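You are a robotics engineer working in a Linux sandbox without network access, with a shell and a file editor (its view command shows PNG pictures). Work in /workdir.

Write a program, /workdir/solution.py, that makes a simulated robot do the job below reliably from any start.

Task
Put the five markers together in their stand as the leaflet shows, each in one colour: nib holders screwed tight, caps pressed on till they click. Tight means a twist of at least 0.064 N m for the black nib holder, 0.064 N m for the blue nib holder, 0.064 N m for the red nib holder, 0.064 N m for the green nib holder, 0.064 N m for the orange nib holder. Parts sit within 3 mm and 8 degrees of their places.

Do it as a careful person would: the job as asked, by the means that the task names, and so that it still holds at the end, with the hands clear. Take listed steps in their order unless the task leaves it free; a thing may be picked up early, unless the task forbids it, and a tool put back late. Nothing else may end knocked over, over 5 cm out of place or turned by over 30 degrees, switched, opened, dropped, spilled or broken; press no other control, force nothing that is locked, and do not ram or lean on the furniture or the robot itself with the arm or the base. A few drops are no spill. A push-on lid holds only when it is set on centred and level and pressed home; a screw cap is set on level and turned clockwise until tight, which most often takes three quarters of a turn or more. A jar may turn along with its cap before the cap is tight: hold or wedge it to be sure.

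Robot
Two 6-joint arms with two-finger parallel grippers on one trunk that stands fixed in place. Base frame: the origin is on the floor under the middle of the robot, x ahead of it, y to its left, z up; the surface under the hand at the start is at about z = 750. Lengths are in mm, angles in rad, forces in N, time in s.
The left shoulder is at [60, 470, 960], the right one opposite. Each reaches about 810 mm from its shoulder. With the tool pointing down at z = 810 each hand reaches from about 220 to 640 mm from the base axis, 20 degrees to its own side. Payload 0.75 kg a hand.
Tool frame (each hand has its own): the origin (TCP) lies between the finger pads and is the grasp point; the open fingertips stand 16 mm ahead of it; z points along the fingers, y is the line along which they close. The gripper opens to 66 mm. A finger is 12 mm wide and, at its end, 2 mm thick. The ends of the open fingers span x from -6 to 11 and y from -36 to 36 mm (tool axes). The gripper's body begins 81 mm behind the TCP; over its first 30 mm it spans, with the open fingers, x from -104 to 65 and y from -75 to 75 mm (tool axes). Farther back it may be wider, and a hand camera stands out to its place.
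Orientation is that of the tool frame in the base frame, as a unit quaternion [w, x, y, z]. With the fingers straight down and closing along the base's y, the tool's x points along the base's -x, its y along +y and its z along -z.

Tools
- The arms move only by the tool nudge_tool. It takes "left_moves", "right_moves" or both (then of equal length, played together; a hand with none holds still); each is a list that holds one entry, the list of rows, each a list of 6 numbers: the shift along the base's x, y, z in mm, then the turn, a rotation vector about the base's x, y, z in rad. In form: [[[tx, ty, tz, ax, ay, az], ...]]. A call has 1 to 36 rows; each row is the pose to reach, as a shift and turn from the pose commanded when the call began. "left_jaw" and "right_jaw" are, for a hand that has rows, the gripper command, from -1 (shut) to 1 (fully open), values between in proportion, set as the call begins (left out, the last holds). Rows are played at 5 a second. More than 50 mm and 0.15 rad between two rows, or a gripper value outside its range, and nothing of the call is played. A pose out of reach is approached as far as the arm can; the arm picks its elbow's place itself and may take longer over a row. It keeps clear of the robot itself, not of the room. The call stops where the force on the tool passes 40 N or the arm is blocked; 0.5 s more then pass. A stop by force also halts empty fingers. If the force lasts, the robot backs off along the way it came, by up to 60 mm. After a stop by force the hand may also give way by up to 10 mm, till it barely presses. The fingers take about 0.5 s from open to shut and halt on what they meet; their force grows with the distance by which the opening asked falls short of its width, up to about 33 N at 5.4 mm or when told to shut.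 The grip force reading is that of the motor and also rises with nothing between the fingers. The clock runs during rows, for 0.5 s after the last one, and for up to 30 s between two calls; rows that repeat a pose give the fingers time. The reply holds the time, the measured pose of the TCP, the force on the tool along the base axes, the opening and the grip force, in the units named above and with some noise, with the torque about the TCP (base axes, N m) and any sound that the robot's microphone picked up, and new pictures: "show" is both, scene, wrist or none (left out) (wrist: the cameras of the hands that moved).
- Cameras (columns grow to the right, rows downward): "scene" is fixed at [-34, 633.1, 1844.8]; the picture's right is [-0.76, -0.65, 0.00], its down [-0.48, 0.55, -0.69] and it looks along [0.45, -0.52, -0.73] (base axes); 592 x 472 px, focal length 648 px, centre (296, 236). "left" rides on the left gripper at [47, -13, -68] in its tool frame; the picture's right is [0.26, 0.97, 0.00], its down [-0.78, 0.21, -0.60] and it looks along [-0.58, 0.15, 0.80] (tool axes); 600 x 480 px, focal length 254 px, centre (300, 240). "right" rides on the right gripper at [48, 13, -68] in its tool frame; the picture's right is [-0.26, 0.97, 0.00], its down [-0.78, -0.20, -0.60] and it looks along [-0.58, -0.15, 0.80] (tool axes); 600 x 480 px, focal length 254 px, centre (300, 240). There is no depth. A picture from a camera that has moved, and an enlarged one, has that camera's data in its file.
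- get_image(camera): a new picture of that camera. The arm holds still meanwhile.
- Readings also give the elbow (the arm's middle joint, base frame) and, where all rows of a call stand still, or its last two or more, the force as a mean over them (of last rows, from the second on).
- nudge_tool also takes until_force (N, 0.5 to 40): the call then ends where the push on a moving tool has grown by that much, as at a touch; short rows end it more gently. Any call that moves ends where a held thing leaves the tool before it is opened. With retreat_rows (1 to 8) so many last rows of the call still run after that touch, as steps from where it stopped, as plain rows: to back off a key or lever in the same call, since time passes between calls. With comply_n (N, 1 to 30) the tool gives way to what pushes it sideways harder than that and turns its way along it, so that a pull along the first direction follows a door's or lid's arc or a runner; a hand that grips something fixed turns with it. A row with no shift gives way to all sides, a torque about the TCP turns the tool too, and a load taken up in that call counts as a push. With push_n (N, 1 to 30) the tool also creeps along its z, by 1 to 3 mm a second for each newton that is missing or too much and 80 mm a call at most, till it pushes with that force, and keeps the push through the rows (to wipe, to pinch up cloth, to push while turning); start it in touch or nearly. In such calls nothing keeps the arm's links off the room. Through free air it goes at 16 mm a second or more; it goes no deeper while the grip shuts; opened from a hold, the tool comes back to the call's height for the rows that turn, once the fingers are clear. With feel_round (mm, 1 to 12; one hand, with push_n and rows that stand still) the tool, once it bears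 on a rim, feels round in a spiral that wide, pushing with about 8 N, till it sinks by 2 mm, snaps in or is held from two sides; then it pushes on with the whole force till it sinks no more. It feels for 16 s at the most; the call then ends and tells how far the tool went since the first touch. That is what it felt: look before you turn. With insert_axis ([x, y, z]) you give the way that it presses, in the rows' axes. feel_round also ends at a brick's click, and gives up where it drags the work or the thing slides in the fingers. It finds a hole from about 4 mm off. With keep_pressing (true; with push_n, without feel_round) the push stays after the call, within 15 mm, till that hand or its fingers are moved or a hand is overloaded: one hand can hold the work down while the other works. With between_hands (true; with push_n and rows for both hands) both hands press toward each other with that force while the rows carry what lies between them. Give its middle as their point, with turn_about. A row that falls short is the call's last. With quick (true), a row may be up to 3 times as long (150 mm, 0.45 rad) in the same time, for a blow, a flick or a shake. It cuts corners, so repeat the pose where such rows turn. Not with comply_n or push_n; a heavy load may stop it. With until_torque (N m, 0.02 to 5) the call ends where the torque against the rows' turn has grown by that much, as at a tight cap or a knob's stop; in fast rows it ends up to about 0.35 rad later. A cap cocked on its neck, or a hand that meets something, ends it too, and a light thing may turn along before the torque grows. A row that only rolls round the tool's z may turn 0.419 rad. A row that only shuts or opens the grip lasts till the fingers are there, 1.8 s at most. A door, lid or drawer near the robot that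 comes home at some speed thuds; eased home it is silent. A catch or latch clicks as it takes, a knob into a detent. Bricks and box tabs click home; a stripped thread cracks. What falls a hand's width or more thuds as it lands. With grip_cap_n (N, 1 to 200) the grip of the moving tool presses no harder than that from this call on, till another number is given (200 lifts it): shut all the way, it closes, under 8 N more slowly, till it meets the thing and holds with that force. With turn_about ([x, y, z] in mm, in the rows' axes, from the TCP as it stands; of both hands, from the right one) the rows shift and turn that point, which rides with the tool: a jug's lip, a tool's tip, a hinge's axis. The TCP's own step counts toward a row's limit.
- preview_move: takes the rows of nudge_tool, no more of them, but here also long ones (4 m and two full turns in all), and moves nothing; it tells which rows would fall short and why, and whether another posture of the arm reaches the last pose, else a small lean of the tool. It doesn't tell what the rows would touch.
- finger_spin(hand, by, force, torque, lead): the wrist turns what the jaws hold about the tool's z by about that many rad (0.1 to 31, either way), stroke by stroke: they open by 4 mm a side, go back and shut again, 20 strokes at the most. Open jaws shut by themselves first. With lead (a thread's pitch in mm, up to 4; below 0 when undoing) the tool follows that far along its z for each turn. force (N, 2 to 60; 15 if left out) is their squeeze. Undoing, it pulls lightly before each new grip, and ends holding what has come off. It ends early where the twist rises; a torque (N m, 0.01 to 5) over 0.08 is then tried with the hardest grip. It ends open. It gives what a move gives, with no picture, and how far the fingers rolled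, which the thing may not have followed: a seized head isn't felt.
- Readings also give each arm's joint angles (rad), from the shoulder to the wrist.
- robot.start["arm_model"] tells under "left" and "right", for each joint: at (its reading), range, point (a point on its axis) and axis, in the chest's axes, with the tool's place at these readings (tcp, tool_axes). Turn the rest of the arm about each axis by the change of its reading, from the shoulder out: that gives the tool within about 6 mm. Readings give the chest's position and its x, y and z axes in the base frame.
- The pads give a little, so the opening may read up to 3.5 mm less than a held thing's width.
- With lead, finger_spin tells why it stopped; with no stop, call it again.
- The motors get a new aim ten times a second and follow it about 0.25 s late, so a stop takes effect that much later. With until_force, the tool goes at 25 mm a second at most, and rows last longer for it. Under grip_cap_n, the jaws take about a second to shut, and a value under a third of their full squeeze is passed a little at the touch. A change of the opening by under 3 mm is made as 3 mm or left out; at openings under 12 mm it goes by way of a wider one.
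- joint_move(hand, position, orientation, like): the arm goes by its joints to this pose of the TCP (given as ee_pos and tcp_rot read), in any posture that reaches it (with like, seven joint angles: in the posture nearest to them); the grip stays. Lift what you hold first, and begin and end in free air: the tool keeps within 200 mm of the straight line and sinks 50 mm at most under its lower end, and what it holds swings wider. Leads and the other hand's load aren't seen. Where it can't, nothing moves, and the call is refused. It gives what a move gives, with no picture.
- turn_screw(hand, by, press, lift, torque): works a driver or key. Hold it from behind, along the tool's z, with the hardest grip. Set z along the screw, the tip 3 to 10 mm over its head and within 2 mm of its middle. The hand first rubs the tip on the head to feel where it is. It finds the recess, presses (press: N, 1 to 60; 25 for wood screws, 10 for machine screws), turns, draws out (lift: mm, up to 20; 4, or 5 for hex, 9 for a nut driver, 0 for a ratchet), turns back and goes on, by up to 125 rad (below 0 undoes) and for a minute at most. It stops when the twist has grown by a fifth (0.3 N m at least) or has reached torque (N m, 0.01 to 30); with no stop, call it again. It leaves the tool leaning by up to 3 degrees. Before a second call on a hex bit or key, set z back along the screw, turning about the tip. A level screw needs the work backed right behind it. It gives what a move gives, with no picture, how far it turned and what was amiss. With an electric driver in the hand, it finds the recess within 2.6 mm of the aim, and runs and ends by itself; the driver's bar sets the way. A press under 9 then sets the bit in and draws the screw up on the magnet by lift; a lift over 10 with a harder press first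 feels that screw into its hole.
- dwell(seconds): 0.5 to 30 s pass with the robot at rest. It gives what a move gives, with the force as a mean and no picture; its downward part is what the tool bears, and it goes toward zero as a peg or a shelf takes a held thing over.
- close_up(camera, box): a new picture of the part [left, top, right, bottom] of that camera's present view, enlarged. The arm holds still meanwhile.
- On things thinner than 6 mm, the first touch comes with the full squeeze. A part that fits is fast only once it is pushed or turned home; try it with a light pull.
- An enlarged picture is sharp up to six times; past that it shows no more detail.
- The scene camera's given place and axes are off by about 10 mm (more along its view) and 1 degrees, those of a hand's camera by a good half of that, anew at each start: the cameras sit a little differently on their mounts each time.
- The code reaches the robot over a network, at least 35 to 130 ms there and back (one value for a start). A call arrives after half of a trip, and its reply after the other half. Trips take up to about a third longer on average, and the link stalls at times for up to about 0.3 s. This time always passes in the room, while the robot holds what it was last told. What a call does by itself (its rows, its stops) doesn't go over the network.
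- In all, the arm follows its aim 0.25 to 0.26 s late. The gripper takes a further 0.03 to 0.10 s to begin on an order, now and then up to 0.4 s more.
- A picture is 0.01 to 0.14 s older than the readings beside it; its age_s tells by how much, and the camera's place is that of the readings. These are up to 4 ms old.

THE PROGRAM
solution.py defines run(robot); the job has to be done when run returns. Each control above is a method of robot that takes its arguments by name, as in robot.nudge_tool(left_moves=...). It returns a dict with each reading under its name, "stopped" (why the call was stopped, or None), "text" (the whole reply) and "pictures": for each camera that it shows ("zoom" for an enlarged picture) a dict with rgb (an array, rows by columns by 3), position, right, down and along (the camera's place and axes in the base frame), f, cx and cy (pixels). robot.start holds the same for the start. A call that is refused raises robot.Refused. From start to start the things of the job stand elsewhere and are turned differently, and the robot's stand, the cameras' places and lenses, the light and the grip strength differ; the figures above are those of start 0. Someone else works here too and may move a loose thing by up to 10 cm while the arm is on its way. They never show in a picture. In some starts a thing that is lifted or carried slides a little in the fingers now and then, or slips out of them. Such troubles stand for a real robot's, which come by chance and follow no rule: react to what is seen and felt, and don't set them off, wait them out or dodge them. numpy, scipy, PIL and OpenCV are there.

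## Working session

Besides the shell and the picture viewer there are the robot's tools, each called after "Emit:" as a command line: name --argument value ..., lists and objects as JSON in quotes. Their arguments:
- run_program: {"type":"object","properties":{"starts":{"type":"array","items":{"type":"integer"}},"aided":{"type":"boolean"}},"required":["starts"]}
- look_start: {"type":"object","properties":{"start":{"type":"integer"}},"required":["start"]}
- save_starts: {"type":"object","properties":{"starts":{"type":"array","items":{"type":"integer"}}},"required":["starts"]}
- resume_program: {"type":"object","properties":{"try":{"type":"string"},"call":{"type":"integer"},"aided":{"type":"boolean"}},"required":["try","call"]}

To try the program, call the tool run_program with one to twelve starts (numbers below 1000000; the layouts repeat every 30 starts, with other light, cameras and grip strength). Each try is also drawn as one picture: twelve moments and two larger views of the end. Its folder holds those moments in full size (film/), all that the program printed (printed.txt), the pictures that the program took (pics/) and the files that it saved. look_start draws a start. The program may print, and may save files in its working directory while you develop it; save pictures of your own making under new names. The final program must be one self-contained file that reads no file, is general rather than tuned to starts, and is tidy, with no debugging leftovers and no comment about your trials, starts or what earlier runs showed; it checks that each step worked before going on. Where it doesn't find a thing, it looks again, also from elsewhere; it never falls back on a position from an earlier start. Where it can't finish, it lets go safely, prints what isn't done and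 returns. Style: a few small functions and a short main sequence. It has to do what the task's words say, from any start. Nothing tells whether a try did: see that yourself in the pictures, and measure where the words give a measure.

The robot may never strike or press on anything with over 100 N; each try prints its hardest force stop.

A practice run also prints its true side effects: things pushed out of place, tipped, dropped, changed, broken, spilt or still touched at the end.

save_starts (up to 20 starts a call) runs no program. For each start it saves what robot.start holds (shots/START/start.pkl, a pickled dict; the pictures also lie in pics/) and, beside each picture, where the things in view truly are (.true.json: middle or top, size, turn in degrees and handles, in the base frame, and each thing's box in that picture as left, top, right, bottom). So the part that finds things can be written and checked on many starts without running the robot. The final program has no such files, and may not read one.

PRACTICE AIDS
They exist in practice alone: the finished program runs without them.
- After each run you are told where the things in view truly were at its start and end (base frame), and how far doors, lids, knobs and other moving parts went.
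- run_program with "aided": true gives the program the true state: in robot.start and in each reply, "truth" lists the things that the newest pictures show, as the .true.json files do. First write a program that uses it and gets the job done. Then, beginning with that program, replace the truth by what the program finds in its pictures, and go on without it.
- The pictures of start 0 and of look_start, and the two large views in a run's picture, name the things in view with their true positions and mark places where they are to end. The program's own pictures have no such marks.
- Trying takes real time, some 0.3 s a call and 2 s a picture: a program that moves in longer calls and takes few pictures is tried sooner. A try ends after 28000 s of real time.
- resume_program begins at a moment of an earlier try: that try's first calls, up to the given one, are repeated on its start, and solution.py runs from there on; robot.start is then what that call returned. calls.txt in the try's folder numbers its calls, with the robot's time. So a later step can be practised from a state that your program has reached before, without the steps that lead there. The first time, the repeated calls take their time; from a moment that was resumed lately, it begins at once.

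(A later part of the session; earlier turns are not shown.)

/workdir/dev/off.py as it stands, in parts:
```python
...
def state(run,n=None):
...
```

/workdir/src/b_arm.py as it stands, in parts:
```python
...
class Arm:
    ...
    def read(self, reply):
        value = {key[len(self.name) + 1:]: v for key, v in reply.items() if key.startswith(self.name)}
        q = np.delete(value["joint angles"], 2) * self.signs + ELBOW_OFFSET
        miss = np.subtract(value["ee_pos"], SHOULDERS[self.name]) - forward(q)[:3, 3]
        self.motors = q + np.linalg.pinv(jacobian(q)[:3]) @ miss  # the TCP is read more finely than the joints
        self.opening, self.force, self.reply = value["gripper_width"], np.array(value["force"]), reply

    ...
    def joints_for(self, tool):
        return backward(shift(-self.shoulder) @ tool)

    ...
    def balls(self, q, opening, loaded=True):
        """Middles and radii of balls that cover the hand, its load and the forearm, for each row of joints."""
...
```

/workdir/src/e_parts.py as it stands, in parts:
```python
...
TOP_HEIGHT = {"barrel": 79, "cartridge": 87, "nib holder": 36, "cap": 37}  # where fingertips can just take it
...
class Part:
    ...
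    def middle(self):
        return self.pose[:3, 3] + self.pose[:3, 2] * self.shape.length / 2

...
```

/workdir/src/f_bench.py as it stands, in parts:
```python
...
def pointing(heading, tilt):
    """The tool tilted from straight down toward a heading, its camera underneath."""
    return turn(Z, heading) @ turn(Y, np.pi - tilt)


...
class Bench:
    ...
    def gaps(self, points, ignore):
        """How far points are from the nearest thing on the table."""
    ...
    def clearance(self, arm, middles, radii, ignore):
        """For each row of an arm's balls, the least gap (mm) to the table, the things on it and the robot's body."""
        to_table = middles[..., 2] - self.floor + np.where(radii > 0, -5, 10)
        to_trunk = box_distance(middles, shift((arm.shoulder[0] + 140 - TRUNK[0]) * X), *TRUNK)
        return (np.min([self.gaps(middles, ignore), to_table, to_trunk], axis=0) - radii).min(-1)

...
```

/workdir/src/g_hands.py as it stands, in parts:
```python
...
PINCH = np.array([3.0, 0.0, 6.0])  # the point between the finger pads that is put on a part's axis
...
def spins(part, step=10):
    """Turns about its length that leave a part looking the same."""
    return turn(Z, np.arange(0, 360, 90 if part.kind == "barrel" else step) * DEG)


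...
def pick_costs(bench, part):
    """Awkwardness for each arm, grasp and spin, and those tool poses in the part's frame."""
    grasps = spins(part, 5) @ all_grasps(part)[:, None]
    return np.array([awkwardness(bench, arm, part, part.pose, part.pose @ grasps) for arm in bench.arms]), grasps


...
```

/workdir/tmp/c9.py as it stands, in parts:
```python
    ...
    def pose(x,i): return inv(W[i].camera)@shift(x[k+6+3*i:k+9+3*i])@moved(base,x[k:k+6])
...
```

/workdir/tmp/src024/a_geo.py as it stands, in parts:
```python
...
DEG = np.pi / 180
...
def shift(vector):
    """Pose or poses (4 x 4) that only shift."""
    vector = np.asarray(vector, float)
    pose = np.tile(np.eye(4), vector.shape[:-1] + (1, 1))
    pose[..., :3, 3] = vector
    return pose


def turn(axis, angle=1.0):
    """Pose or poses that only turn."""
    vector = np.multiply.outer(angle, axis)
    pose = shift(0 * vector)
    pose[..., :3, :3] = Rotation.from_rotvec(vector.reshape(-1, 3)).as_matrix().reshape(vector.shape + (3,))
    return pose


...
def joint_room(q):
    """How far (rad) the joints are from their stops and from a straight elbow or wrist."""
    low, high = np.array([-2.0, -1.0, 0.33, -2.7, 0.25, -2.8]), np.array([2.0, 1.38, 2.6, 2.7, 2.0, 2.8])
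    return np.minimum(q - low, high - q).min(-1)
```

Emit:
run_program --starts '[32,37,45,63,71,104,130,156,181,222]'

```text
start 32: the program ran to its end; ended at 3210 s after 1689 calls; force stops 0; side effects: none; picture: runs/027_start32/film.png
truly, at the start (base frame, mm): black barrel middle [440.0, 210.0, 794.0], turned -162.0 degrees; black ink cartridge middle [562.0, 260.0, 800.0], turned -90.0 degrees; blue barrel middle [614.0, 340.0, 799.0], turned -90.0 degrees; blue ink cartridge middle [406.0, 260.0, 800.0], turned -90.0 degrees; red barrel middle [406.0, 340.0, 799.0], turned -90.0 degrees; red ink cartridge middle [614.0, 260.0, 800.0], turned -90.0 degrees; green barrel middle [458.0, 340.0, 799.0], turned -90.0 degrees; green ink cartridge middle [510.0, 260.0, 800.0], turned -90.0 degrees; orange barrel middle [695.0, 331.0, 794.0], turned -27.0 degrees; orange ink cartridge middle [458.0, 260.0, 800.0], turned -90.0 degrees; black nib holder middle [601.0, -125.0, 777.0], turned -160.0 degrees; black marker cap middle [614.0, -340.0, 777.0], turned -90.0 degrees; blue nib holder middle [386.0, -24.0, 777.0], turned -108.0 degrees; blue marker cap middle [572.0, -395.0, 760.0], turned -177.0 degrees; red nib holder middle [704.0, -326.0, 777.0], turned 69.0 degrees; red marker cap middle [387.0, 39.0, 769.0], turned -61.0 degrees
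truly, at the end (base frame, mm): black barrel middle [515.0, 116.0, 804.0], turned 90.0 degrees; black ink cartridge middle [514.0, 116.0, 815.0], turned -102.0 degrees; blue barrel middle [515.0, 58.0, 804.0], turned 180.0 degrees; red barrel middle [514.0, 0.0, 804.0], turned 180.0 degrees; green barrel middle [515.0, -58.0, 804.0], turned -180.0 degrees; green ink cartridge middle [514.0, -59.0, 815.0], turned -33.0 degrees; orange barrel middle [514.0, -116.0, 804.0], turned 180.0 degrees; orange ink cartridge middle [515.0, -116.0, 815.0], turned 58.0 degrees; black nib holder middle [515.0, 116.0, 868.0], turned -102.0 degrees; black marker cap middle [515.0, 116.0, 884.0], turned 67.0 degrees; blue nib holder middle [515.0, 58.0, 868.0], turned -173.0 degrees; blue marker cap middle [515.0, 58.0, 884.0], turned -52.0 degrees; red nib holder middle [514.0, 0.0, 868.0], turned 89.0 degrees; red marker cap middle [514.0, 0.0, 884.0], turned -24.0 degrees; green marker cap middle [515.0, -58.0, 884.0], turned 38.0 degrees; orange nib holder middle [514.0, -116.0, 868.0], turned 155.0 degrees
All five markers are assembled.

start 37: the program ran to its end; ended at 3005 s after 1678 calls; force stops 0; side effects: none; picture: runs/027_start37/film.png
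truly, at the start (base frame, mm): black barrel middle [556.0, 469.0, 794.0], turned 40.0 degrees; black ink cartridge middle [562.0, 310.0, 800.0], turned -90.0 degrees; blue barrel middle [614.0, 390.0, 799.0], turned -90.0 degrees; blue ink cartridge middle [406.0, 310.0, 800.0], turned -90.0 degrees; red barrel middle [406.0, 390.0, 799.0], turned -90.0 degrees; red ink cartridge middle [614.0, 310.0, 800.0], turned -90.0 degrees; green barrel middle [458.0, 390.0, 799.0], turned -90.0 degrees; green ink cartridge middle [510.0, 310.0, 800.0], turned -90.0 degrees; orange barrel middle [708.0, 305.0, 794.0], turned 165.0 degrees; orange ink cartridge middle [458.0, 310.0, 800.0], turned -90.0 degrees; black nib holder middle [438.0, -73.0, 777.0], turned -20.0 degrees; black marker cap middle [614.0, -290.0, 777.0], turned -90.0 degrees; blue nib holder middle [708.0, -237.0, 777.0], turned 146.0 degrees; blue marker cap middle [611.0, -63.0, 769.0], turned -49.0 degrees; red nib holder middle [373.0, -55.0, 777.0], turned -93.0 degrees; red marker cap middle [603.0, -352.0, 760.0], turned -167.0 degrees
truly, at the end (base frame, mm): black barrel middle [515.0, 166.0, 804.0], turned 0.0 degrees; black ink cartridge middle [515.0, 166.0, 815.0], turned -102.0 degrees; blue barrel middle [515.0, 108.0, 804.0], turned 180.0 degrees; blue ink cartridge middle [514.0, 109.0, 815.0], turned 146.0 degrees; red barrel middle [515.0, 50.0, 804.0], turned 0.0 degrees; red ink cartridge middle [515.0, 51.0, 815.0], turned 38.0 degrees; green barrel middle [515.0, -8.0, 804.0], turned 0.0 degrees; green ink cartridge middle [515.0, -8.0, 815.0], turned -34.0 degrees; orange barrel middle [515.0, -66.0, 804.0], turned 0.0 degrees; orange ink cartridge middle [515.0, -66.0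, 815.0], turned -169.0 degrees; black nib holder middle [515.0, 166.0, 868.0], turned -65.0 degrees; black marker cap middle [515.0, 166.0, 884.0], turned -18.0 degrees; blue nib holder middle [515.0, 108.0, 868.0], turned -72.0 degrees; blue marker cap middle [515.0, 108.0, 884.0], turned 17.0 degrees; red nib holder middle [515.0, 50.0, 868.0], turned -129.0 degrees; red marker cap middle [515.0, 50.0, 884.0], turned -7.0 degrees
All five markers are assembled.

start 45: the program ran to its end; ended at 3628 s after 1976 calls; force stops 1, the hardest at 47 N; side effects: none; picture: runs/027_start45/film.png
truly, at the start (base frame, mm): black barrel middle [396.0, 40.0, 794.0], turned -140.0 degrees; black ink cartridge middle [562.0, 260.0, 800.0], turned -90.0 degrees; blue barrel middle [614.0, 340.0, 799.0], turned -90.0 degrees; blue ink cartridge middle [406.0, 260.0, 800.0], turned -90.0 degrees; red barrel middle [406.0, 340.0, 799.0], turned -90.0 degrees; red ink cartridge middle [614.0, 260.0, 800.0], turned -90.0 degrees; green barrel middle [458.0, 340.0, 799.0], turned -90.0 degrees; green ink cartridge middle [510.0, 260.0, 800.0], turned -90.0 degrees; orange barrel middle [563.0, 194.0, 794.0], turned 34.0 degrees; orange ink cartridge middle [458.0, 260.0, 800.0], turned -90.0 degrees; black nib holder middle [532.0, -183.0, 761.0], turned 2.0 degrees; black marker cap middle [614.0, -340.0, 777.0], turned -90.0 degrees; blue nib holder middle [611.0, -132.0, 777.0], turned 101.0 degrees; blue marker cap middle [450.0, -400.0, 769.0], turned 20.0 degrees; red nib holder middle [543.0, -390.0, 777.0], turned -162.0 degrees; red marker cap middle [595.0, -206.0, 760.0], turned 3.0 degrees
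truly, at the end (base frame, mm): black barrel middle [515.0, 116.0, 804.0], turned -180.0 degrees; blue barrel middle [515.0, 58.0, 804.0], turned 180.0 degrees; red barrel middle [515.0, 0.0, 804.0], turned 90.0 degrees; green barrel middle [515.0, -58.0, 804.0], turned 90.0 degrees; orange barrel middle [515.0, -116.0, 804.0], turned 0.0 degrees; black nib holder middle [515.0, 116.0, 868.0], turned 155.0 degrees; black marker cap middle [515.0, 116.0, 884.0], turned 66.0 degrees; blue nib holder middle [515.0, 58.0, 868.0], turned 144.0 degrees; blue marker cap middle [515.0, 58.0, 884.0], turned 92.0 degrees; red nib holder middle [515.0, 0.0, 868.0], turned -48.0 degrees; red marker cap middle [515.0, 0.0, 884.0], turned -27.0 degrees; green nib holder middle [515.0, -58.0, 868.0], turned 70.0 degrees; green marker cap middle [515.0, -58.0, 884.0], turned 34.0 degrees; orange nib holder middle [515.0, -116.0, 868.0], turned 123.0 degrees; orange marker cap middle [515.0, -116.0, 884.0], turned -103.0 degrees; peg board middle [510.0, -300.0, 759.0], turned -90.0 degrees
All five markers are assembled.

start 63: the program ran to its end; ended at 2571 s after 1437 calls; force stops 0; side effects: none; picture: runs/027_start63/film.png
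truly, at the start (base frame, mm): black barrel middle [434.0, 167.0, 794.0], turned -113.0 degrees; black ink cartridge middle [612.0, 260.0, 800.0], turned -90.0 degrees; blue barrel middle [664.0, 340.0, 799.0], turned -90.0 degrees; blue ink cartridge middle [456.0, 260.0, 800.0], turned -90.0 degrees; red barrel middle [456.0, 340.0, 799.0], turned -90.0 degrees; red ink cartridge middle [664.0, 260.0, 800.0], turned -90.0 degrees; green barrel middle [508.0, 340.0, 799.0], turned -90.0 degrees; green ink cartridge middle [560.0, 260.0, 800.0], turned -90.0 degrees; orange barrel middle [527.0, 417.0, 794.0], turned -19.0 degrees; orange ink cartridge middle [508.0, 260.0, 800.0], turned -90.0 degrees; black nib holder middle [650.0, -163.0, 761.0], turned -2.0 degrees; black marker cap middle [664.0, -340.0, 777.0], turned -90.0 degrees; blue nib holder middle [472.0, -399.0, 777.0], turned -23.0 degrees; blue marker cap middle [454.0, -39.0, 769.0], turned -87.0 degrees; red nib holder middle [672.0, -54.0, 777.0], turned 88.0 degrees; red marker cap middle [547.0, -410.0, 769.0], turned -112.0 degrees
truly, at the end (base frame, mm): black barrel middle [565.0, 116.0, 804.0], turned 180.0 degrees; black ink cartridge middle [565.0, 116.0, 815.0], turned -78.0 degrees; blue barrel middle [565.0, 58.0, 804.0], turned -90.0 degrees; blue ink cartridge middle [565.0, 58.0, 815.0], turned 176.0 degrees; red barrel middle [565.0, 0.0, 804.0], turned 0.0 degrees; red ink cartridge middle [564.0, 0.0, 815.0], turned -79.0 degrees; green barrel middle [565.0, -58.0, 804.0], turned 90.0 degrees; green ink cartridge middle [565.0, -59.0, 815.0], turned -33.0 degrees; orange barrel middle [565.0, -116.0, 804.0], turned 90.0 degrees; orange ink cartridge middle [565.0,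 -117.0, 815.0], turned 79.0 degrees; black nib holder middle [565.0, 116.0, 868.0], turned -179.0 degrees; black marker cap middle [565.0, 116.0, 884.0], turned 85.0 degrees; blue nib holder middle [565.0, 58.0, 868.0], turned 89.0 degrees; blue marker cap middle [565.0, 58.0, 884.0], turned -83.0 degrees; red nib holder middle [672.0, -54.0, 777.0], turned 88.0 degrees; red marker cap middle [547.0, -410.0, 769.0], turned -112.0 degrees
Not done: red nib holder, red cap

start 71: the program ran to its end; ended at 2864 s after 1609 calls; force stops 0; side effects: none; picture: runs/027_start71/film.png
truly, at the start (base frame, mm): black barrel middle [753.0, 319.0, 794.0], turned -2.0 degrees; black ink cartridge middle [562.0, 260.0, 800.0], turned -90.0 degrees; blue barrel middle [614.0, 340.0, 799.0], turned -90.0 degrees; blue ink cartridge middle [406.0, 260.0, 800.0], turned -90.0 degrees; red barrel middle [406.0, 340.0, 799.0], turned -90.0 degrees; red ink cartridge middle [614.0, 260.0, 800.0], turned -90.0 degrees; green barrel middle [458.0, 340.0, 799.0], turned -90.0 degrees; green ink cartridge middle [510.0, 260.0, 800.0], turned -90.0 degrees; orange barrel middle [693.0, 278.0, 794.0], turned -99.0 degrees; orange ink cartridge middle [458.0, 260.0, 800.0], turned -90.0 degrees; black nib holder middle [415.0, -92.0, 777.0], turned -115.0 degrees; black marker cap middle [624.0, -336.0, 777.0], turned -91.0 degrees; blue nib holder middle [487.0, -182.0, 761.0], turned -4.0 degrees; blue marker cap middle [425.0, -174.0, 769.0], turned -163.0 degrees; red nib holder middle [663.0, -147.0, 759.0], turned 15.0 degrees; red marker cap middle [575.0, -256.0, 777.0], turned 145.0 degrees
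truly, at the end (base frame, mm): black barrel middle [515.0, 116.0, 804.0], turned -90.0 degrees; black ink cartridge middle [515.0, 116.0, 815.0], turned -101.0 degrees; blue barrel middle [515.0, 58.0, 804.0], turned -90.0 degrees; red barrel middle [514.0, 0.0, 804.0], turned 180.0 degrees; red ink cartridge middle [514.0, -1.0, 815.0], turned -55.0 degrees; green barrel middle [514.0, -58.0, 804.0], turned 180.0 degrees; green ink cartridge middle [514.0, -58.0, 815.0], turned -37.0 degrees; orange barrel middle [514.0, -116.0, 804.0], turned -180.0 degrees; orange ink cartridge middle [514.0, -116.0, 815.0], turned -143.0 degrees; black nib holder middle [515.0, 116.0, 868.0], turned -154.0 degrees; blue nib holder middle [515.0, 58.0, 868.0], turned -46.0 degrees; blue marker cap middle [515.0, 58.0, 884.0], turned 146.0 degrees; red nib holder middle [514.0, 0.0, 868.0], turned -65.0 degrees; red marker cap middle [514.0, 0.0, 884.0], turned 105.0 degrees; green nib holder middle [514.0, -58.0, 868.0], turned 107.0 degrees; green marker cap middle [514.0, -58.0, 884.0], turned 33.0 degrees
All five markers are assembled.

start 104: the program ran to its end; ended at 2949 s after 1651 calls; force stops 0; side effects: none; picture: runs/027_start104/film.png
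truly, at the start (base frame, mm): black barrel middle [689.0, 492.0, 794.0], turned 140.0 degrees; black ink cartridge middle [562.0, 360.0, 800.0], turned -90.0 degrees; blue barrel middle [614.0, 440.0, 799.0], turned -90.0 degrees; blue ink cartridge middle [406.0, 360.0, 800.0], turned -90.0 degrees; red barrel middle [406.0, 440.0, 799.0], turned -90.0 degrees; red ink cartridge middle [614.0, 360.0, 800.0], turned -90.0 degrees; green barrel middle [458.0, 440.0, 799.0], turned -90.0 degrees; green ink cartridge middle [510.0, 360.0, 800.0], turned -90.0 degrees; orange barrel middle [578.0, 517.0, 794.0], turned 101.0 degrees; orange ink cartridge middle [458.0, 360.0, 800.0], turned -90.0 degrees; black nib holder middle [382.0, -51.0, 777.0], turned 39.0 degrees; black marker cap middle [614.0, -240.0, 777.0], turned -90.0 degrees; blue nib holder middle [385.0, -308.0, 777.0], turned -165.0 degrees; blue marker cap middle [680.0, -179.0, 769.0], turned -29.0 degrees; red nib holder middle [623.0, -42.0, 777.0], turned 147.0 degrees; red marker cap middle [722.0, -227.0, 769.0], turned 92.0 degrees
truly, at the end (base frame, mm): black barrel middle [515.0, 216.0, 804.0], turned 0.0 degrees; blue barrel middle [515.0, 158.0, 804.0], turned -180.0 degrees; red barrel middle [515.0, 100.0, 804.0], turned -90.0 degrees; green barrel middle [515.0, 42.0, 804.0], turned 0.0 degrees; orange barrel middle [515.0, -16.0, 804.0], turned 180.0 degrees; black nib holder middle [515.0, 216.0, 868.0], turned -21.0 degrees; black marker cap middle [515.0, 216.0, 884.0], turned -17.0 degrees; blue nib holder middle [515.0, 158.0, 868.0], turned 23.0 degrees; blue marker cap middle [515.0, 158.0, 884.0], turned -5.0 degrees; red nib holder middle [515.0, 100.0, 868.0],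 turned -112.0 degrees; red marker cap middle [515.0, 100.0, 884.0], turned -158.0 degrees; green nib holder middle [515.0, 42.0, 868.0], turned 143.0 degrees; green marker cap middle [515.0, 42.0, 884.0], turned 11.0 degrees; orange nib holder middle [515.0, -16.0, 868.0], turned 6.0 degrees; orange marker cap middle [515.0, -16.0, 884.0], turned -79.0 degrees; barrel rack middle [514.0, 399.0, 762.0], turned -90.0 degrees
All five markers are assembled.

start 130: the program ran to its end; ended at 2725 s after 1547 calls; force stops 0; side effects: none; picture: runs/027_start130/film.png
truly, at the start (base frame, mm): black barrel middle [386.0, 130.0, 794.0], turned 40.0 degrees; black ink cartridge middle [562.0, 210.0, 800.0], turned -90.0 degrees; blue barrel middle [614.0, 290.0, 799.0], turned -90.0 degrees; blue ink cartridge middle [406.0, 210.0, 800.0], turned -90.0 degrees; red barrel middle [406.0, 290.0, 799.0], turned -90.0 degrees; red ink cartridge middle [614.0, 210.0, 800.0], turned -90.0 degrees; green barrel middle [458.0, 290.0, 799.0], turned -90.0 degrees; green ink cartridge middle [510.0, 210.0, 800.0], turned -90.0 degrees; orange barrel middle [640.0, 101.0, 794.0], turned -127.0 degrees; orange ink cartridge middle [458.0, 210.0, 800.0], turned -90.0 degrees; black nib holder middle [692.0, -334.0, 777.0], turned -81.0 degrees; black marker cap middle [614.0, -390.0, 777.0], turned -90.0 degrees; blue nib holder middle [682.0, -461.0, 777.0], turned 23.0 degrees; blue marker cap middle [424.0, -157.0, 769.0], turned 60.0 degrees; red nib holder middle [569.0, -325.0, 785.0], turned -122.0 degrees; red marker cap middle [607.0, -451.0, 760.0], turned -11.0 degrees
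truly, at the end (base frame, mm): black barrel middle [515.0, 66.0, 804.0], turned -90.0 degrees; black ink cartridge middle [515.0, 67.0, 815.0], turned -79.0 degrees; blue barrel middle [515.0, 8.0, 804.0], turned -90.0 degrees; red barrel middle [515.0, -50.0, 804.0], turned 90.0 degrees; green barrel middle [515.0, -108.0, 804.0], turned -90.0 degrees; green ink cartridge middle [515.0, -108.0, 815.0], turned -31.0 degrees; orange barrel middle [515.0, -166.0, 804.0], turned 90.0 degrees; black nib holder middle [515.0, 66.0, 868.0], turned 65.0 degrees; black marker cap middle [515.0, 66.0, 884.0], turned -3.0 degrees; blue nib holder middle [515.0, 8.0, 868.0], turned -3.0 degrees; blue marker cap middle [515.0, 8.0, 884.0], turned 140.0 degrees; red nib holder middle [515.0, -50.0, 868.0], turned -19.0 degrees; red marker cap middle [515.0, -50.0, 884.0], turned 68.0 degrees; green nib holder middle [515.0, -108.0, 868.0], turned -115.0 degrees; green marker cap middle [515.0, -108.0, 884.0], turned 61.0 degrees; orange nib holder middle [515.0, -166.0, 868.0], turned -39.0 degrees
All five markers are assembled.

start 156: the program ran to its end; ended at 2726 s after 1521 calls; force stops 0; side effects: none; picture: runs/027_start156/film.png
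truly, at the start (base frame, mm): black barrel middle [394.0, -18.0, 794.0], turned -105.0 degrees; black ink cartridge middle [562.0, 160.0, 800.0], turned -90.0 degrees; blue barrel middle [614.0, 240.0, 799.0], turned -90.0 degrees; blue ink cartridge middle [406.0, 160.0, 800.0], turned -90.0 degrees; red barrel middle [406.0, 240.0, 799.0], turned -90.0 degrees; red ink cartridge middle [614.0, 160.0, 800.0], turned -90.0 degrees; green barrel middle [458.0, 240.0, 799.0], turned -90.0 degrees; green ink cartridge middle [510.0, 160.0, 800.0], turned -90.0 degrees; orange barrel middle [477.0, 309.0, 794.0], turned 115.0 degrees; orange ink cartridge middle [458.0, 160.0, 800.0], turned -90.0 degrees; black nib holder middle [740.0, -492.0, 777.0], turned 153.0 degrees; black marker cap middle [614.0, -440.0, 777.0], turned -90.0 degrees; blue nib holder middle [626.0, -202.0, 777.0], turned -99.0 degrees; blue marker cap middle [519.0, -502.0, 769.0], turned -31.0 degrees; red nib holder middle [406.0, -197.0, 777.0], turned -169.0 degrees; red marker cap middle [564.0, -462.0, 777.0], turned -20.0 degrees
truly, at the end (base frame, mm): black barrel middle [515.0, 16.0, 804.0], turned 180.0 degrees; blue barrel middle [515.0, -42.0, 804.0], turned -90.0 degrees; red barrel middle [515.0, -100.0, 804.0], turned 90.0 degrees; green barrel middle [515.0, -158.0, 804.0], turned -90.0 degrees; orange barrel middle [515.0, -216.0, 804.0], turned 90.0 degrees; black nib holder middle [515.0, 16.0, 868.0], turned 151.0 degrees; black marker cap middle [515.0, 16.0, 884.0], turned -81.0 degrees; blue nib holder middle [515.0, -42.0, 868.0], turned -90.0 degrees; blue marker cap middle [515.0, -42.0, 884.0], turned 64.0 degrees; red nib holder middle [515.0, -100.0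, 868.0], turned -60.0 degrees; red marker cap middle [515.0, -100.0, 884.0], turned 2.0 degrees; green nib holder middle [515.0, -158.0, 868.0], turned -87.0 degrees; green marker cap middle [515.0, -158.0, 884.0], turned -96.0 degrees; orange nib holder middle [515.0, -216.0, 868.0], turned 77.0 degrees; orange marker cap middle [515.0, -216.0, 884.0], turned -56.0 degrees; peg board middle [510.0, -400.0, 759.0], turned -90.0 degrees
All five markers are assembled.

start 181: the program ran to its end; ended at 2725 s after 1509 calls; force stops 0; side effects: none; picture: runs/027_start181/film.png
truly, at the start (base frame, mm): black barrel middle [689.0, 261.0, 794.0], turned 74.0 degrees; black ink cartridge middle [563.0, 169.0, 800.0], turned -88.0 degrees; blue barrel middle [612.0, 251.0, 799.0], turned -88.0 degrees; blue ink cartridge middle [407.0, 163.0, 800.0], turned -88.0 degrees; red barrel middle [404.0, 243.0, 799.0], turned -88.0 degrees; red ink cartridge middle [615.0, 171.0, 800.0], turned -88.0 degrees; green barrel middle [456.0, 245.0, 799.0], turned -88.0 degrees; green ink cartridge middle [511.0, 167.0, 800.0], turned -88.0 degrees; orange barrel middle [394.0, 31.0, 794.0], turned -179.0 degrees; orange ink cartridge middle [459.0, 165.0, 800.0], turned -88.0 degrees; black nib holder middle [613.0, -327.0, 785.0], turned -14.0 degrees; black marker cap middle [614.0, -440.0, 777.0], turned -90.0 degrees; blue nib holder middle [622.0, -388.0, 785.0], turned 148.0 degrees; blue marker cap middle [397.0, -378.0, 777.0], turned -130.0 degrees; red nib holder middle [692.0, -401.0, 777.0], turned 42.0 degrees; red marker cap middle [680.0, -478.0, 769.0], turned 98.0 degrees
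truly, at the end (base frame, mm): black barrel middle [515.0, 16.0, 804.0], turned 0.0 degrees; black ink cartridge middle [514.0, 16.0, 815.0], turned -76.0 degrees; blue barrel middle [515.0, -42.0, 804.0], turned -90.0 degrees; red barrel middle [515.0, -100.0, 804.0], turned 90.0 degrees; red ink cartridge middle [515.0, -100.0, 815.0], turned -33.0 degrees; green barrel middle [515.0, -158.0, 804.0], turned -90.0 degrees; green ink cartridge middle [514.0, -158.0, 815.0], turned -160.0 degrees; orange barrel middle [515.0, -216.0, 804.0], turned 180.0 degrees; black nib holder middle [515.0, 16.0, 868.0], turned -48.0 degrees; black marker cap middle [515.0, 16.0, 884.0], turned -81.0 degrees; blue nib holder middle [515.0, -42.0, 868.0], turned 92.0 degrees; blue marker cap middle [515.0, -42.0, 884.0], turned -17.0 degrees; red nib holder middle [515.0, -100.0, 868.0], turned 97.0 degrees; red marker cap middle [515.0, -100.0, 884.0], turned 153.0 degrees; green nib holder middle [515.0, -158.0, 868.0], turned -14.0 degrees; green marker cap middle [515.0, -158.0, 884.0], turned -96.0 degrees
All five markers are assembled.

start 222: the program ran to its end; ended at 2724 s after 1484 calls; force stops 0; side effects: none; picture: runs/027_start222/film.png
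truly, at the start (base frame, mm): black barrel middle [506.0, 468.0, 794.0], turned -4.0 degrees; black ink cartridge middle [562.0, 310.0, 800.0], turned -90.0 degrees; blue barrel middle [614.0, 390.0, 799.0], turned -90.0 degrees; blue ink cartridge middle [406.0, 310.0, 800.0], turned -90.0 degrees; red barrel middle [406.0, 390.0, 799.0], turned -90.0 degrees; red ink cartridge middle [614.0, 310.0, 800.0], turned -90.0 degrees; green barrel middle [458.0, 390.0, 799.0], turned -90.0 degrees; green ink cartridge middle [510.0, 310.0, 800.0], turned -90.0 degrees; orange barrel middle [728.0, 314.0, 794.0], turned 50.0 degrees; orange ink cartridge middle [458.0, 310.0, 800.0], turned -90.0 degrees; black nib holder middle [401.0, 38.0, 777.0], turned -124.0 degrees; black marker cap middle [614.0, -290.0, 777.0], turned -90.0 degrees; blue nib holder middle [607.0, -230.0, 785.0], turned 15.0 degrees; blue marker cap middle [555.0, -146.0, 769.0], turned 129.0 degrees; red nib holder middle [600.0, -55.0, 777.0], turned -89.0 degrees; red marker cap middle [552.0, -316.0, 777.0], turned 158.0 degrees
truly, at the end (base frame, mm): black barrel middle [515.0, 166.0, 804.0], turned 0.0 degrees; black ink cartridge middle [514.0, 166.0, 815.0], turned -101.0 degrees; blue barrel middle [515.0, 108.0, 804.0], turned -180.0 degrees; red barrel middle [515.0, 50.0, 804.0], turned 0.0 degrees; green barrel middle [515.0, -8.0, 804.0], turned 0.0 degrees; green ink cartridge middle [515.0, -8.0, 815.0], turned -34.0 degrees; orange barrel middle [515.0, -66.0, 804.0], turned -90.0 degrees; black marker cap middle [515.0, 166.0, 884.0], turned -21.0 degrees; blue nib holder middle [515.0, 108.0, 868.0], turned 166.0 degrees; blue marker cap middle [515.0, 108.0, 884.0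], turned -162.0 degrees; red nib holder middle [515.0, 50.0, 868.0], turned -18.0 degrees; red marker cap middle [515.0, 50.0, 884.0], turned 138.0 degrees; green nib holder middle [515.0, -8.0, 868.0], turned -95.0 degrees; green marker cap middle [515.0, -8.0, 884.0], turned -151.0 degrees; orange nib holder middle [515.0, -66.0, 868.0], turned 2.0 degrees; orange marker cap middle [515.0, -66.0, 884.0], turned -123.0 degrees
All five markers are assembled.
```

```bash
cd /workdir; ./sm $(ls runs | tail -1 | cut -c1-3) 100
```

```text
#### 027_start104
[848] == green nib holder 
[898] ! TROUBLE the hand did not get back round it
[1360] == blue cap 
[1396] ! TROUBLE it is not where it was
[1399] ! search blue cap
[1435] ! found [-109.7 -79.6 -0. ]
[1651] == END t 2949 wall 3401 cpu 165
#### 027_start130
[1547] == END t 2725 wall 3277 cpu 162
#### 027_start156
[1521] == END t 2726 wall 3270 cpu 159
#### 027_start181
[245] == green barrel 
[320] ! TROUBLE it is not in its place
[323] ! search green barrel
[326] ! stand [-0.3 -0.1 0. 0. 0. -0.1]
[332] ! found [0.4 -58.9 9.9]
[1509] == END t 2725 wall 3063 cpu 112
#### 027_start222
[300] == orange barrel 
[321] ! slid True [1.9 -1.7 5.7 -0.6 -0. 0.6]
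[604] == red nib holder 
[625] ! slid True [2.6 1.9 5.2 0.2 -1.1 0. ]
[1484] == END t 2724 wall 3073 cpu 102
#### 027_start32
[208] == blue barrel 
[223] ! REACH row 21 (row 21: joint 4 at its end (1 is at the shoulder); short by 17.0 mm and 0.07 r
[223] ! TROUBLE a pose was out of reach
[490] == blue cartridge 
[508] ! DEV DROP blue cartridge [-194.5 -27.7 43.3] axis[-0.4 0.3 0.8]
[510] ! TROUBLE dev drop
[520] ! search blue cartridge
[555] ! found [-202.2 -15.8 5.5] axis[-0.3 1. -0. ]
[886] == blue nib holder 
[902] ! REACH row 17 (row 17: joint 4 at its end (1 is at the shoulder); short by 5.0 mm and 0.03 ra
[902] ! TROUBLE a pose was out of reach
[995] == green nib holder 
[1018] ! TROUBLE it was not made out in the fingers
[1026] ! stand [-0.8 -0.1 0. 0. 0. -0.1]
[1033] ! TROUBLE it was not made out in the fingers
[1042] ! stand [-0.5 -0.2 0. 0. 0. 0. ]
[1048] ! TROUBLE it was not made out in the fingers
[1056] ! stand [-0.4 -0. 0. 0. 0. -0. ]
[1063] ! TROUBLE it was not made out in the fingers
[1415] == red cap 
[1433] ! REACH row 25 (row 25: joint 4 at its end (1 is at the shoulder); short by 3.0 mm and 0.05 r
[1433] ! TROUBLE a pose was out of reach
[1689] == END t 3210 wall 3643 cpu 152
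#### 027_start37
[261] == black barrel 
[277] ! DEV DROP black barrel [-204.8 1.8 55.7] axis[-0.1 -0.4 0.9]
[279] ! TROUBLE dev drop
[284] ! search black barrel
[318] ! found [-190.3 -37.9 9.8] axis[0.2 -1. -0. ]
[338] lower 12 [1. 1.5 1.8] [-0.1 0.3 0.8] ! BLOCKED [-8.7 -13.7 20.8]
[382] lower 10 [2.7 -2.5 2. ] [-1.2 -0.2 0.5] ! BLOCKED [-9.8 17.8 23.3]
[493] == red cartridge 
[510] ! DEV DROP red cartridge [-208.1 8.9 48.2] axis[-0.1 -0.4 0.9]
[512] ! TROUBLE dev drop
[517] ! search red cartridge
[551] ! found [-211. 1.6 4.7] axis[-0.2 -1. -0. ]
[777] == red nib holder 
[794] ! DEV UNLOAD
[1427] == blue cap 
[1444] ! REACH row 20 (row 20: joint 4 at its end (1 is at the shoulder); short by 11.0 mm and 0.05 
[1444] ! TROUBLE a pose was out of reach
[1678] == END t 3005 wall 3420 cpu 140
#### 027_start45
[175] ! missing [black cartridge]
[175] == red barrel 
[190] ! DEV UNLOAD
[239] lower 5 [1.1 2.2 2.2] [0.7 0.7 -0.1] ! BLOCKED [3.2 0.6 11.1]
[239] ! TROUBLE it did not go in
[248] ! stand [-0.6 0. 0. 0. 0. 0. ]
[321] == green barrel 
[338] ! DEV DROP green barrel [-171.7 -49.4 55.7] axis[-0.4 0.4 0.8]
[340] ! TROUBLE dev drop
[348] ! search green barrel
[383] ! found [-195. -29.4 10.2] axis[0.1 1. -0. ]
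[671] == green cartridge 
[688] ! REACH row 24 (row 24: joint 4 at its end (1 is at the shoulder); short by 5.0 mm and 0.07 ra
[688] ! TROUBLE a pose was out of reach
[724] == black cartridge 
[724] ! search black cartridge
[763] ! found [49.3 261. 3.8]
[1018] == blue nib holder 
[1048] lower 3 [2.6 2.9 7.3] [0.2 -1.2 0.2] ! BLOCKED [5.8 7.9 12.1]
[1048] ! TROUBLE it did not go in
[1053] ! DEV DROP blue nib holder [-191.1 8.4 82.7] axis[0.1 -0.6 0.8]
[1055] ! TROUBLE dev drop
[1060] ! search blue nib holder
[1095] ! found [-240.6 -39.5 9.6] axis[-1. -0.1 -0. ]
[1582] == red cap 
[1606] ! slid True [3.6 -1.4 5.2 -0.7 0.7 0.5]
[1663] == blue cap 
[1679] ! DEV UNLOAD
[1692] ! REACH row 21 (row 21: joint 6 at its end (1 is at the shoulder); short by 2.0 mm and 0.05 r
[1692] ! TROUBLE a pose was out of reach
[1711] ! STOPPED stopped in row 22 (right hand): the force on the tool passed its limit at 47 N (the
[1711] ! TROUBLE stopped in row 22 (right hand): the force on the tool passed its limit at 47 N (the
[1717] ! TROUBLE it is not where it was
[1720] ! search blue cap
[1755] ! found [-216.4 7.3 8.7] axis[-0.2 -1. 0. ]
[1975] == END t 3628 wall 3992 cpu 155
#### 027_start63
[671] == red nib holder 
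[671] ! FAILED red nib holder
[1436] == red nib holder 
[1436] ! FAILED red nib holder
[1437] == END t 2571 wall 2927 cpu 91
#### 027_start71
[363] == orange barrel 
[374] ! TROUBLE the fingers did not get round it
[377] ! search orange barrel
[398] ! found [177.7 279.6 -1.7]
[1609] == END t 2864 wall 3432 cpu 142
```

```bash
cd /workdir; cat > tmp/v5.py <<'E'
exec(open('/workdir/dev/off.py').read())
for run in ('027_start63','024_start3'):
  b=state(run);p=[q for q in b.all if str(q)=='red nib holder'][0];a=b.arms[1]
  print(a.shoulder,a.errors[:6]/DEG,[(str(q),q.middle.round()) for q in b.parts if norm(q.middle-p.middle)<240])
  print(pick_costs(b,p)[0].min())
  for name,G in (('under',lambda t:pointing(0,t)),('over',lambda t:pointing(0,t)@turn(Z,np.pi))):
    for tilt in range(40,72,5):
      g=shift(TOP_HEIGHT[p.kind]*Z)@G(tilt*DEG)@shift(-PINCH-6*Z);T=shift(p.pose[:3,3])@spins(p,2.5)@g
      q=a.joints_for(T);r=a.joints_for(shift(60*Z)@T);ok=np.minimum(q[:,2],r[:,2])>.33
      if not ok.any(): continue
      m,rad=a.balls(q[ok],p.opening,False);gap=b.clearance(a,m,rad,[p]);i=gap.argmax();g0=b.clearance(a,m,rad,b.parts);j=g0.argmax()
      k=(b.gaps(m[i],[p])-rad).argmin()
      print(name,tilt,'head',(np.where(ok)[0][[0,-1]]*2.5),'gap',gap[i].round(1),'alone',g0[j].round(1),'room',joint_room(q[ok][i]).round(2),q[ok][i],'ball',m[i,k].round(),rad[k])
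E
python tmp/v5.py
```

```text
[-506.81 -475.34  209.8 ] [-0.72 -0.28 -0.03  3.41 -0.87  1.89] [('black nib holder', array([  85., -163.,   12.])), ('red nib holder', array([108., -54.,  28.])), ('orange nib holder', array([ 108., -109.,   29.])), ('blue cap', array([-111.,  -38.,   19.])), ('orange cap', array([-110., -106.,   19.]))]
inf
under 50 head [17.5 52.5] gap 1.0 alone 1.0 room -0.07 [ 0.52  1.45  0.36  0.58  0.58 -0.76] ball [  34. -129.   61.] 27.0
under 55 head [10. 60.] gap -1.0 alone -1.0 room -0.11 [ 0.48  1.49  0.34  0.86  0.62 -1.11] ball [  44. -139.   52.] 27.0
under 60 head [ 5.  62.5] gap -3.4 alone -2.6 room -0.11 [ 0.46  1.49  0.38  1.09  0.62 -1.35] ball [ 107. -107.   42.] 0.0
under 65 head [ 5. 65.] gap -7.7 alone 0.1 room -0.07 [ 0.46  1.45  0.53  1.39  0.54 -1.64] ball [  43. -140.   33.] 27.0
under 70 head [ 2.5 65. ] gap -10.5 alone -8.1 room -0.08 [ 0.45  1.46  0.57  1.64  0.56 -1.88] ball [  66. -153.   24.] 27.0
over 45 head [25.  42.5] gap -8.5 alone -8.5 room -0.06 [0.57 1.44 0.36 0.23 0.58 2.82] ball [  -6. -158.   57.] 34.0
over 50 head [15. 55.] gap 3.4 alone 3.7 room -0.08 [0.5  1.46 0.36 0.64 0.6  2.28] ball [ 116. -105.   41.] 0.0
over 55 head [ 7.5 60. ] gap -9.6 alone -9.6 room -0.04 [0.5  1.42 0.5  0.9  0.49 2.03] ball [  29. -167.   56.] 34.0
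over 60 head [ 5.  62.5] gap -23.1 alone -23.1 room -0.01 [0.5  1.39 0.62 1.24 0.38 1.7 ] ball [  23. -164.   44.] 34.0
over 65 head [ 2.5 65. ] gap -36.6 alone -36.6 room -0.06 [ 0.74  1.44  0.57 -1.45  0.51 -1.45] ball [-42. -80.   2.] 34.0
over 70 head [ 2.5 67.5] gap -49.7 alone -49.7 room -0.02 [ 0.71  1.4   0.72 -1.98  0.41 -0.98] ball [-24. -95.  19.] 34.0
[-505.81 -475.4   208.98] [-0.67 -0.27 -0.08  3.39 -0.78  1.94] [('black nib holder', array([  86., -162.,   12.])), ('red nib holder', array([108., -54.,  27.])), ('orange nib holder', array([ 108., -109.,   29.])), ('blue cap', array([-111.,  -39.,   18.])), ('orange cap', array([-110., -106.,   18.]))]
11.242376798388712
under 50 head [15.  52.5] gap 0.9 alone 0.9 room -0.06 [ 0.52  1.44  0.38  0.58  0.57 -0.77] ball [  34. -129.   61.] 27.0
under 55 head [10. 60.] gap -1.1 alone -1.1 room -0.1 [ 0.48  1.48  0.36  0.87  0.62 -1.12] ball [  44. -139.   52.] 27.0
under 60 head [ 5.  62.5] gap -3.4 alone -2.8 room -0.1 [ 0.46  1.48  0.4   1.1   0.61 -1.36] ball [ 107. -107.   42.] 0.0
under 65 head [ 2.5 65. ] gap -7.6 alone -0.1 room -0.09 [ 0.45  1.47  0.48  1.34  0.59 -1.61] ball [  70. -155.   33.] 27.0
under 70 head [ 2.5 67.5] gap -10.3 alone -8.3 room -0.07 [ 0.45  1.45  0.58  1.65  0.56 -1.89] ball [  66. -153.   24.] 27.0
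over 45 head [25. 45.] gap -5.6 alone -5.6 room -0.06 [0.56 1.44 0.35 0.29 0.6  2.74] ball [  -2. -163.   57.] 34.0
over 50 head [12.5 55. ] gap 3.5 alone 3.6 room -0.07 [0.5  1.45 0.38 0.65 0.59 2.28] ball [ 116. -105.   41.] 0.0
over 55 head [ 7.5 60. ] gap -9.7 alone -9.7 room -0.05 [0.49 1.43 0.46 0.91 0.54 1.99] ball [  34. -170.   56.] 34.0
over 60 head [ 5. 65.] gap -23.3 alone -23.3 room 0.02 [0.53 1.35 0.69 1.3  0.27 1.7 ] ball [  14. -156.   43.] 34.0
over 65 head [ 2.5 65. ] gap -36.7 alone -36.7 room -0.02 [0.48 1.4  0.65 1.56 0.43 1.37] ball [  28. -168.   31.] 34.0
over 70 head [ 2.5 67.5] gap -49.8 alone -49.8 room 0.02 [0.55 1.36 0.81 2.49 0.3  0.56] ball [   6. -147.   19.] 34.0
```

```bash
cd /workdir && cat > tmp/v6.py <<'E'
exec(open('/workdir/dev/off.py').read())
b=state('027_start63');p=[q for q in b.all if str(q)=='red nib holder'][0];a=b.arms[1]
H=np.arange(20,56,5)
for name,G in (('under',lambda t:pointing(0,t)),('over',lambda t:pointing(0,t)@turn(Z,np.pi))):
  print(name,H)
  for tilt in np.arange(42.5,63,2.5):
      g=shift(TOP_HEIGHT[p.kind]*Z)@G(tilt*DEG)@shift(-PINCH-6*Z);T=shift(p.pose[:3,3])@turn(Z,H*DEG)@g
      q=a.joints_for(T);r=a.joints_for(shift(60*Z)@T);m,rad=a.balls(q,p.opening,False);gap=b.clearance(a,m,rad,[p])
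      print(tilt,*[f'{x[1]:.3f}/{min(x[2],y[2]):.2f}/{z:4.0f} ' for x,y,z in zip(q,r,gap)])
E
python tmp/v6.py; ./lg 024_start3 | grep -A22 -m1 '== red nib' | grep -v '#' | cut -c1-150
```

```text
under [20 25 30 35 40 45 50 55]
42.5 1.497/0.20/  13  1.497/0.20/  13  1.497/0.20/  12  1.497/0.20/   8  1.497/0.20/   4  1.497/0.20/   2  1.497/0.20/   0  1.497/0.20/  -1 
45.0 1.508/0.20/   8  1.479/0.24/   8  1.456/0.29/   8  1.451/0.30/   7  1.460/0.28/   4  1.487/0.22/   3  1.508/0.20/   4  1.507/0.20/   3 
47.5 1.460/0.32/   4  1.428/0.38/   4  1.412/0.42/   4  1.407/0.42/   4  1.414/0.41/   4  1.434/0.37/   3  1.471/0.29/   3  1.519/0.20/   5 
50.0 1.423/0.42/  -1  1.397/0.47/  -1  1.382/0.50/  -1  1.379/0.51/  -1  1.385/0.50/  -1  1.402/0.46/  -1  1.431/0.40/   0  1.482/0.30/   2 
52.5 1.399/0.49/  -6  1.375/0.54/  -6  1.362/0.57/  -6  1.359/0.58/  -6  1.364/0.56/  -6  1.380/0.53/  -6  1.406/0.48/  -5  1.448/0.39/  -2 
55.0 1.383/0.55/ -10  1.360/0.60/ -10  1.348/0.62/ -10  1.345/0.63/ -10  1.350/0.62/ -10  1.365/0.59/ -10  1.389/0.54/  -9  1.428/0.46/  -6 
57.5 1.372/0.60/ -15  1.351/0.65/ -15  1.339/0.67/ -15  1.336/0.68/ -15  1.341/0.67/ -15  1.355/0.64/ -15  1.379/0.59/ -14  1.414/0.51/ -10 
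60.0 1.366/0.64/ -19  1.346/0.69/ -19  1.334/0.71/ -19  1.331/0.72/ -19  1.336/0.71/ -19  1.350/0.68/ -19  1.372/0.63/ -18  1.407/0.56/ -13 
62.5 1.365/0.68/ -24  1.345/0.72/ -24  1.333/0.74/ -24  1.330/0.75/ -24  1.335/0.74/ -24  1.348/0.71/ -24  1.370/0.66/ -21  1.403/0.59/ -15 
over [20 25 30 35 40 45 50 55]
42.5 1.504/0.20/  -2  1.504/0.20/  -5  1.479/0.22/  -6  1.472/0.24/  -6  1.483/0.21/  -5  1.504/0.20/  -0  1.504/0.20/  -0  1.504/0.20/  -2 
45.0 1.479/0.26/  -8  1.443/0.34/ -11  1.425/0.38/ -12  1.420/0.39/ -12  1.428/0.37/ -11  1.449/0.33/  -6  1.491/0.24/   1  1.515/0.20/   2 
47.5 1.434/0.39/ -13  1.406/0.44/ -17  1.391/0.47/ -19  1.387/0.48/ -19  1.394/0.47/ -17  1.411/0.43/ -10  1.443/0.37/  -2  1.499/0.26/   4 
50.0 1.406/0.47/ -17  1.382/0.52/ -22  1.368/0.55/ -25  1.365/0.55/ -26  1.371/0.54/ -22  1.386/0.51/ -13  1.414/0.45/  -4  1.458/0.36/   3 
52.5 1.388/0.53/ -19  1.365/0.58/ -24  1.352/0.61/ -30  1.349/0.61/ -33  1.354/0.60/ -25  1.369/0.57/ -15  1.395/0.52/  -5  1.434/0.44/  -3 
55.0 1.375/0.59/ -19  1.354/0.63/ -24  1.342/0.66/ -31  1.339/0.66/ -36  1.344/0.65/ -25  1.358/0.62/ -15  1.382/0.57/ -10  1.418/0.50/ -10 
57.5 1.368/0.63/ -20  1.347/0.67/ -25  1.336/0.70/ -31  1.332/0.70/ -36  1.337/0.69/ -25  1.351/0.66/ -18  1.374/0.62/ -16  1.409/0.54/ -16 
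60.0 1.365/0.67/ -25  1.345/0.71/ -26  1.333/0.73/ -32  1.330/0.74/ -36  1.335/0.73/ -25  1.348/0.70/ -23  1.371/0.65/ -23  1.404/0.58/ -23 
62.5 1.365/0.69/ -32  1.345/0.74/ -32  1.334/0.76/ -33  1.331/0.77/ -37  1.336/0.76/ -32  1.349/0.73/ -30  1.371/0.68/ -30  1.404/0.61/ -30 
[137] == red nib holder t 324 wall 347 cpu 32
[137] grasp right tilt 50 at 40.0 q [0.6 1.4 0.5 0.2 0.4 -0.3] cost [11.3] [107.9 -53.8 0. ]
[150] lower 6 [-0. -0. -1.1] [0. -0.1 -0.3] 
[152] stop RELAY [-242.7 -240. 0. ] q [0.3 0.8 1.8 0.9 1.1 -2.6] cost [1.1] open 12.3
[164] lower 5 [-0.5 0.3 0.7] [-0.2 0.2 0.1] 
[167] ! aside False [-242.7 -240. 0. ]
[167] == red barrel t 368 wall 410 cpu 40
[167] grasp left tilt 55 at 64.0 q [0.1 0.8 1.7 -1.1 1.1 2.4] cost [1.7] [-108. 341.5 4. ]
[182] lower 6 [-0. 0.2 -0.1] [0.2 -0. -0.3] 
[184] stop final [0. 0. 10.] q [-0.9 1.4 0.5 1. 0.9 -1.4] cost [4.] open 21.1
```

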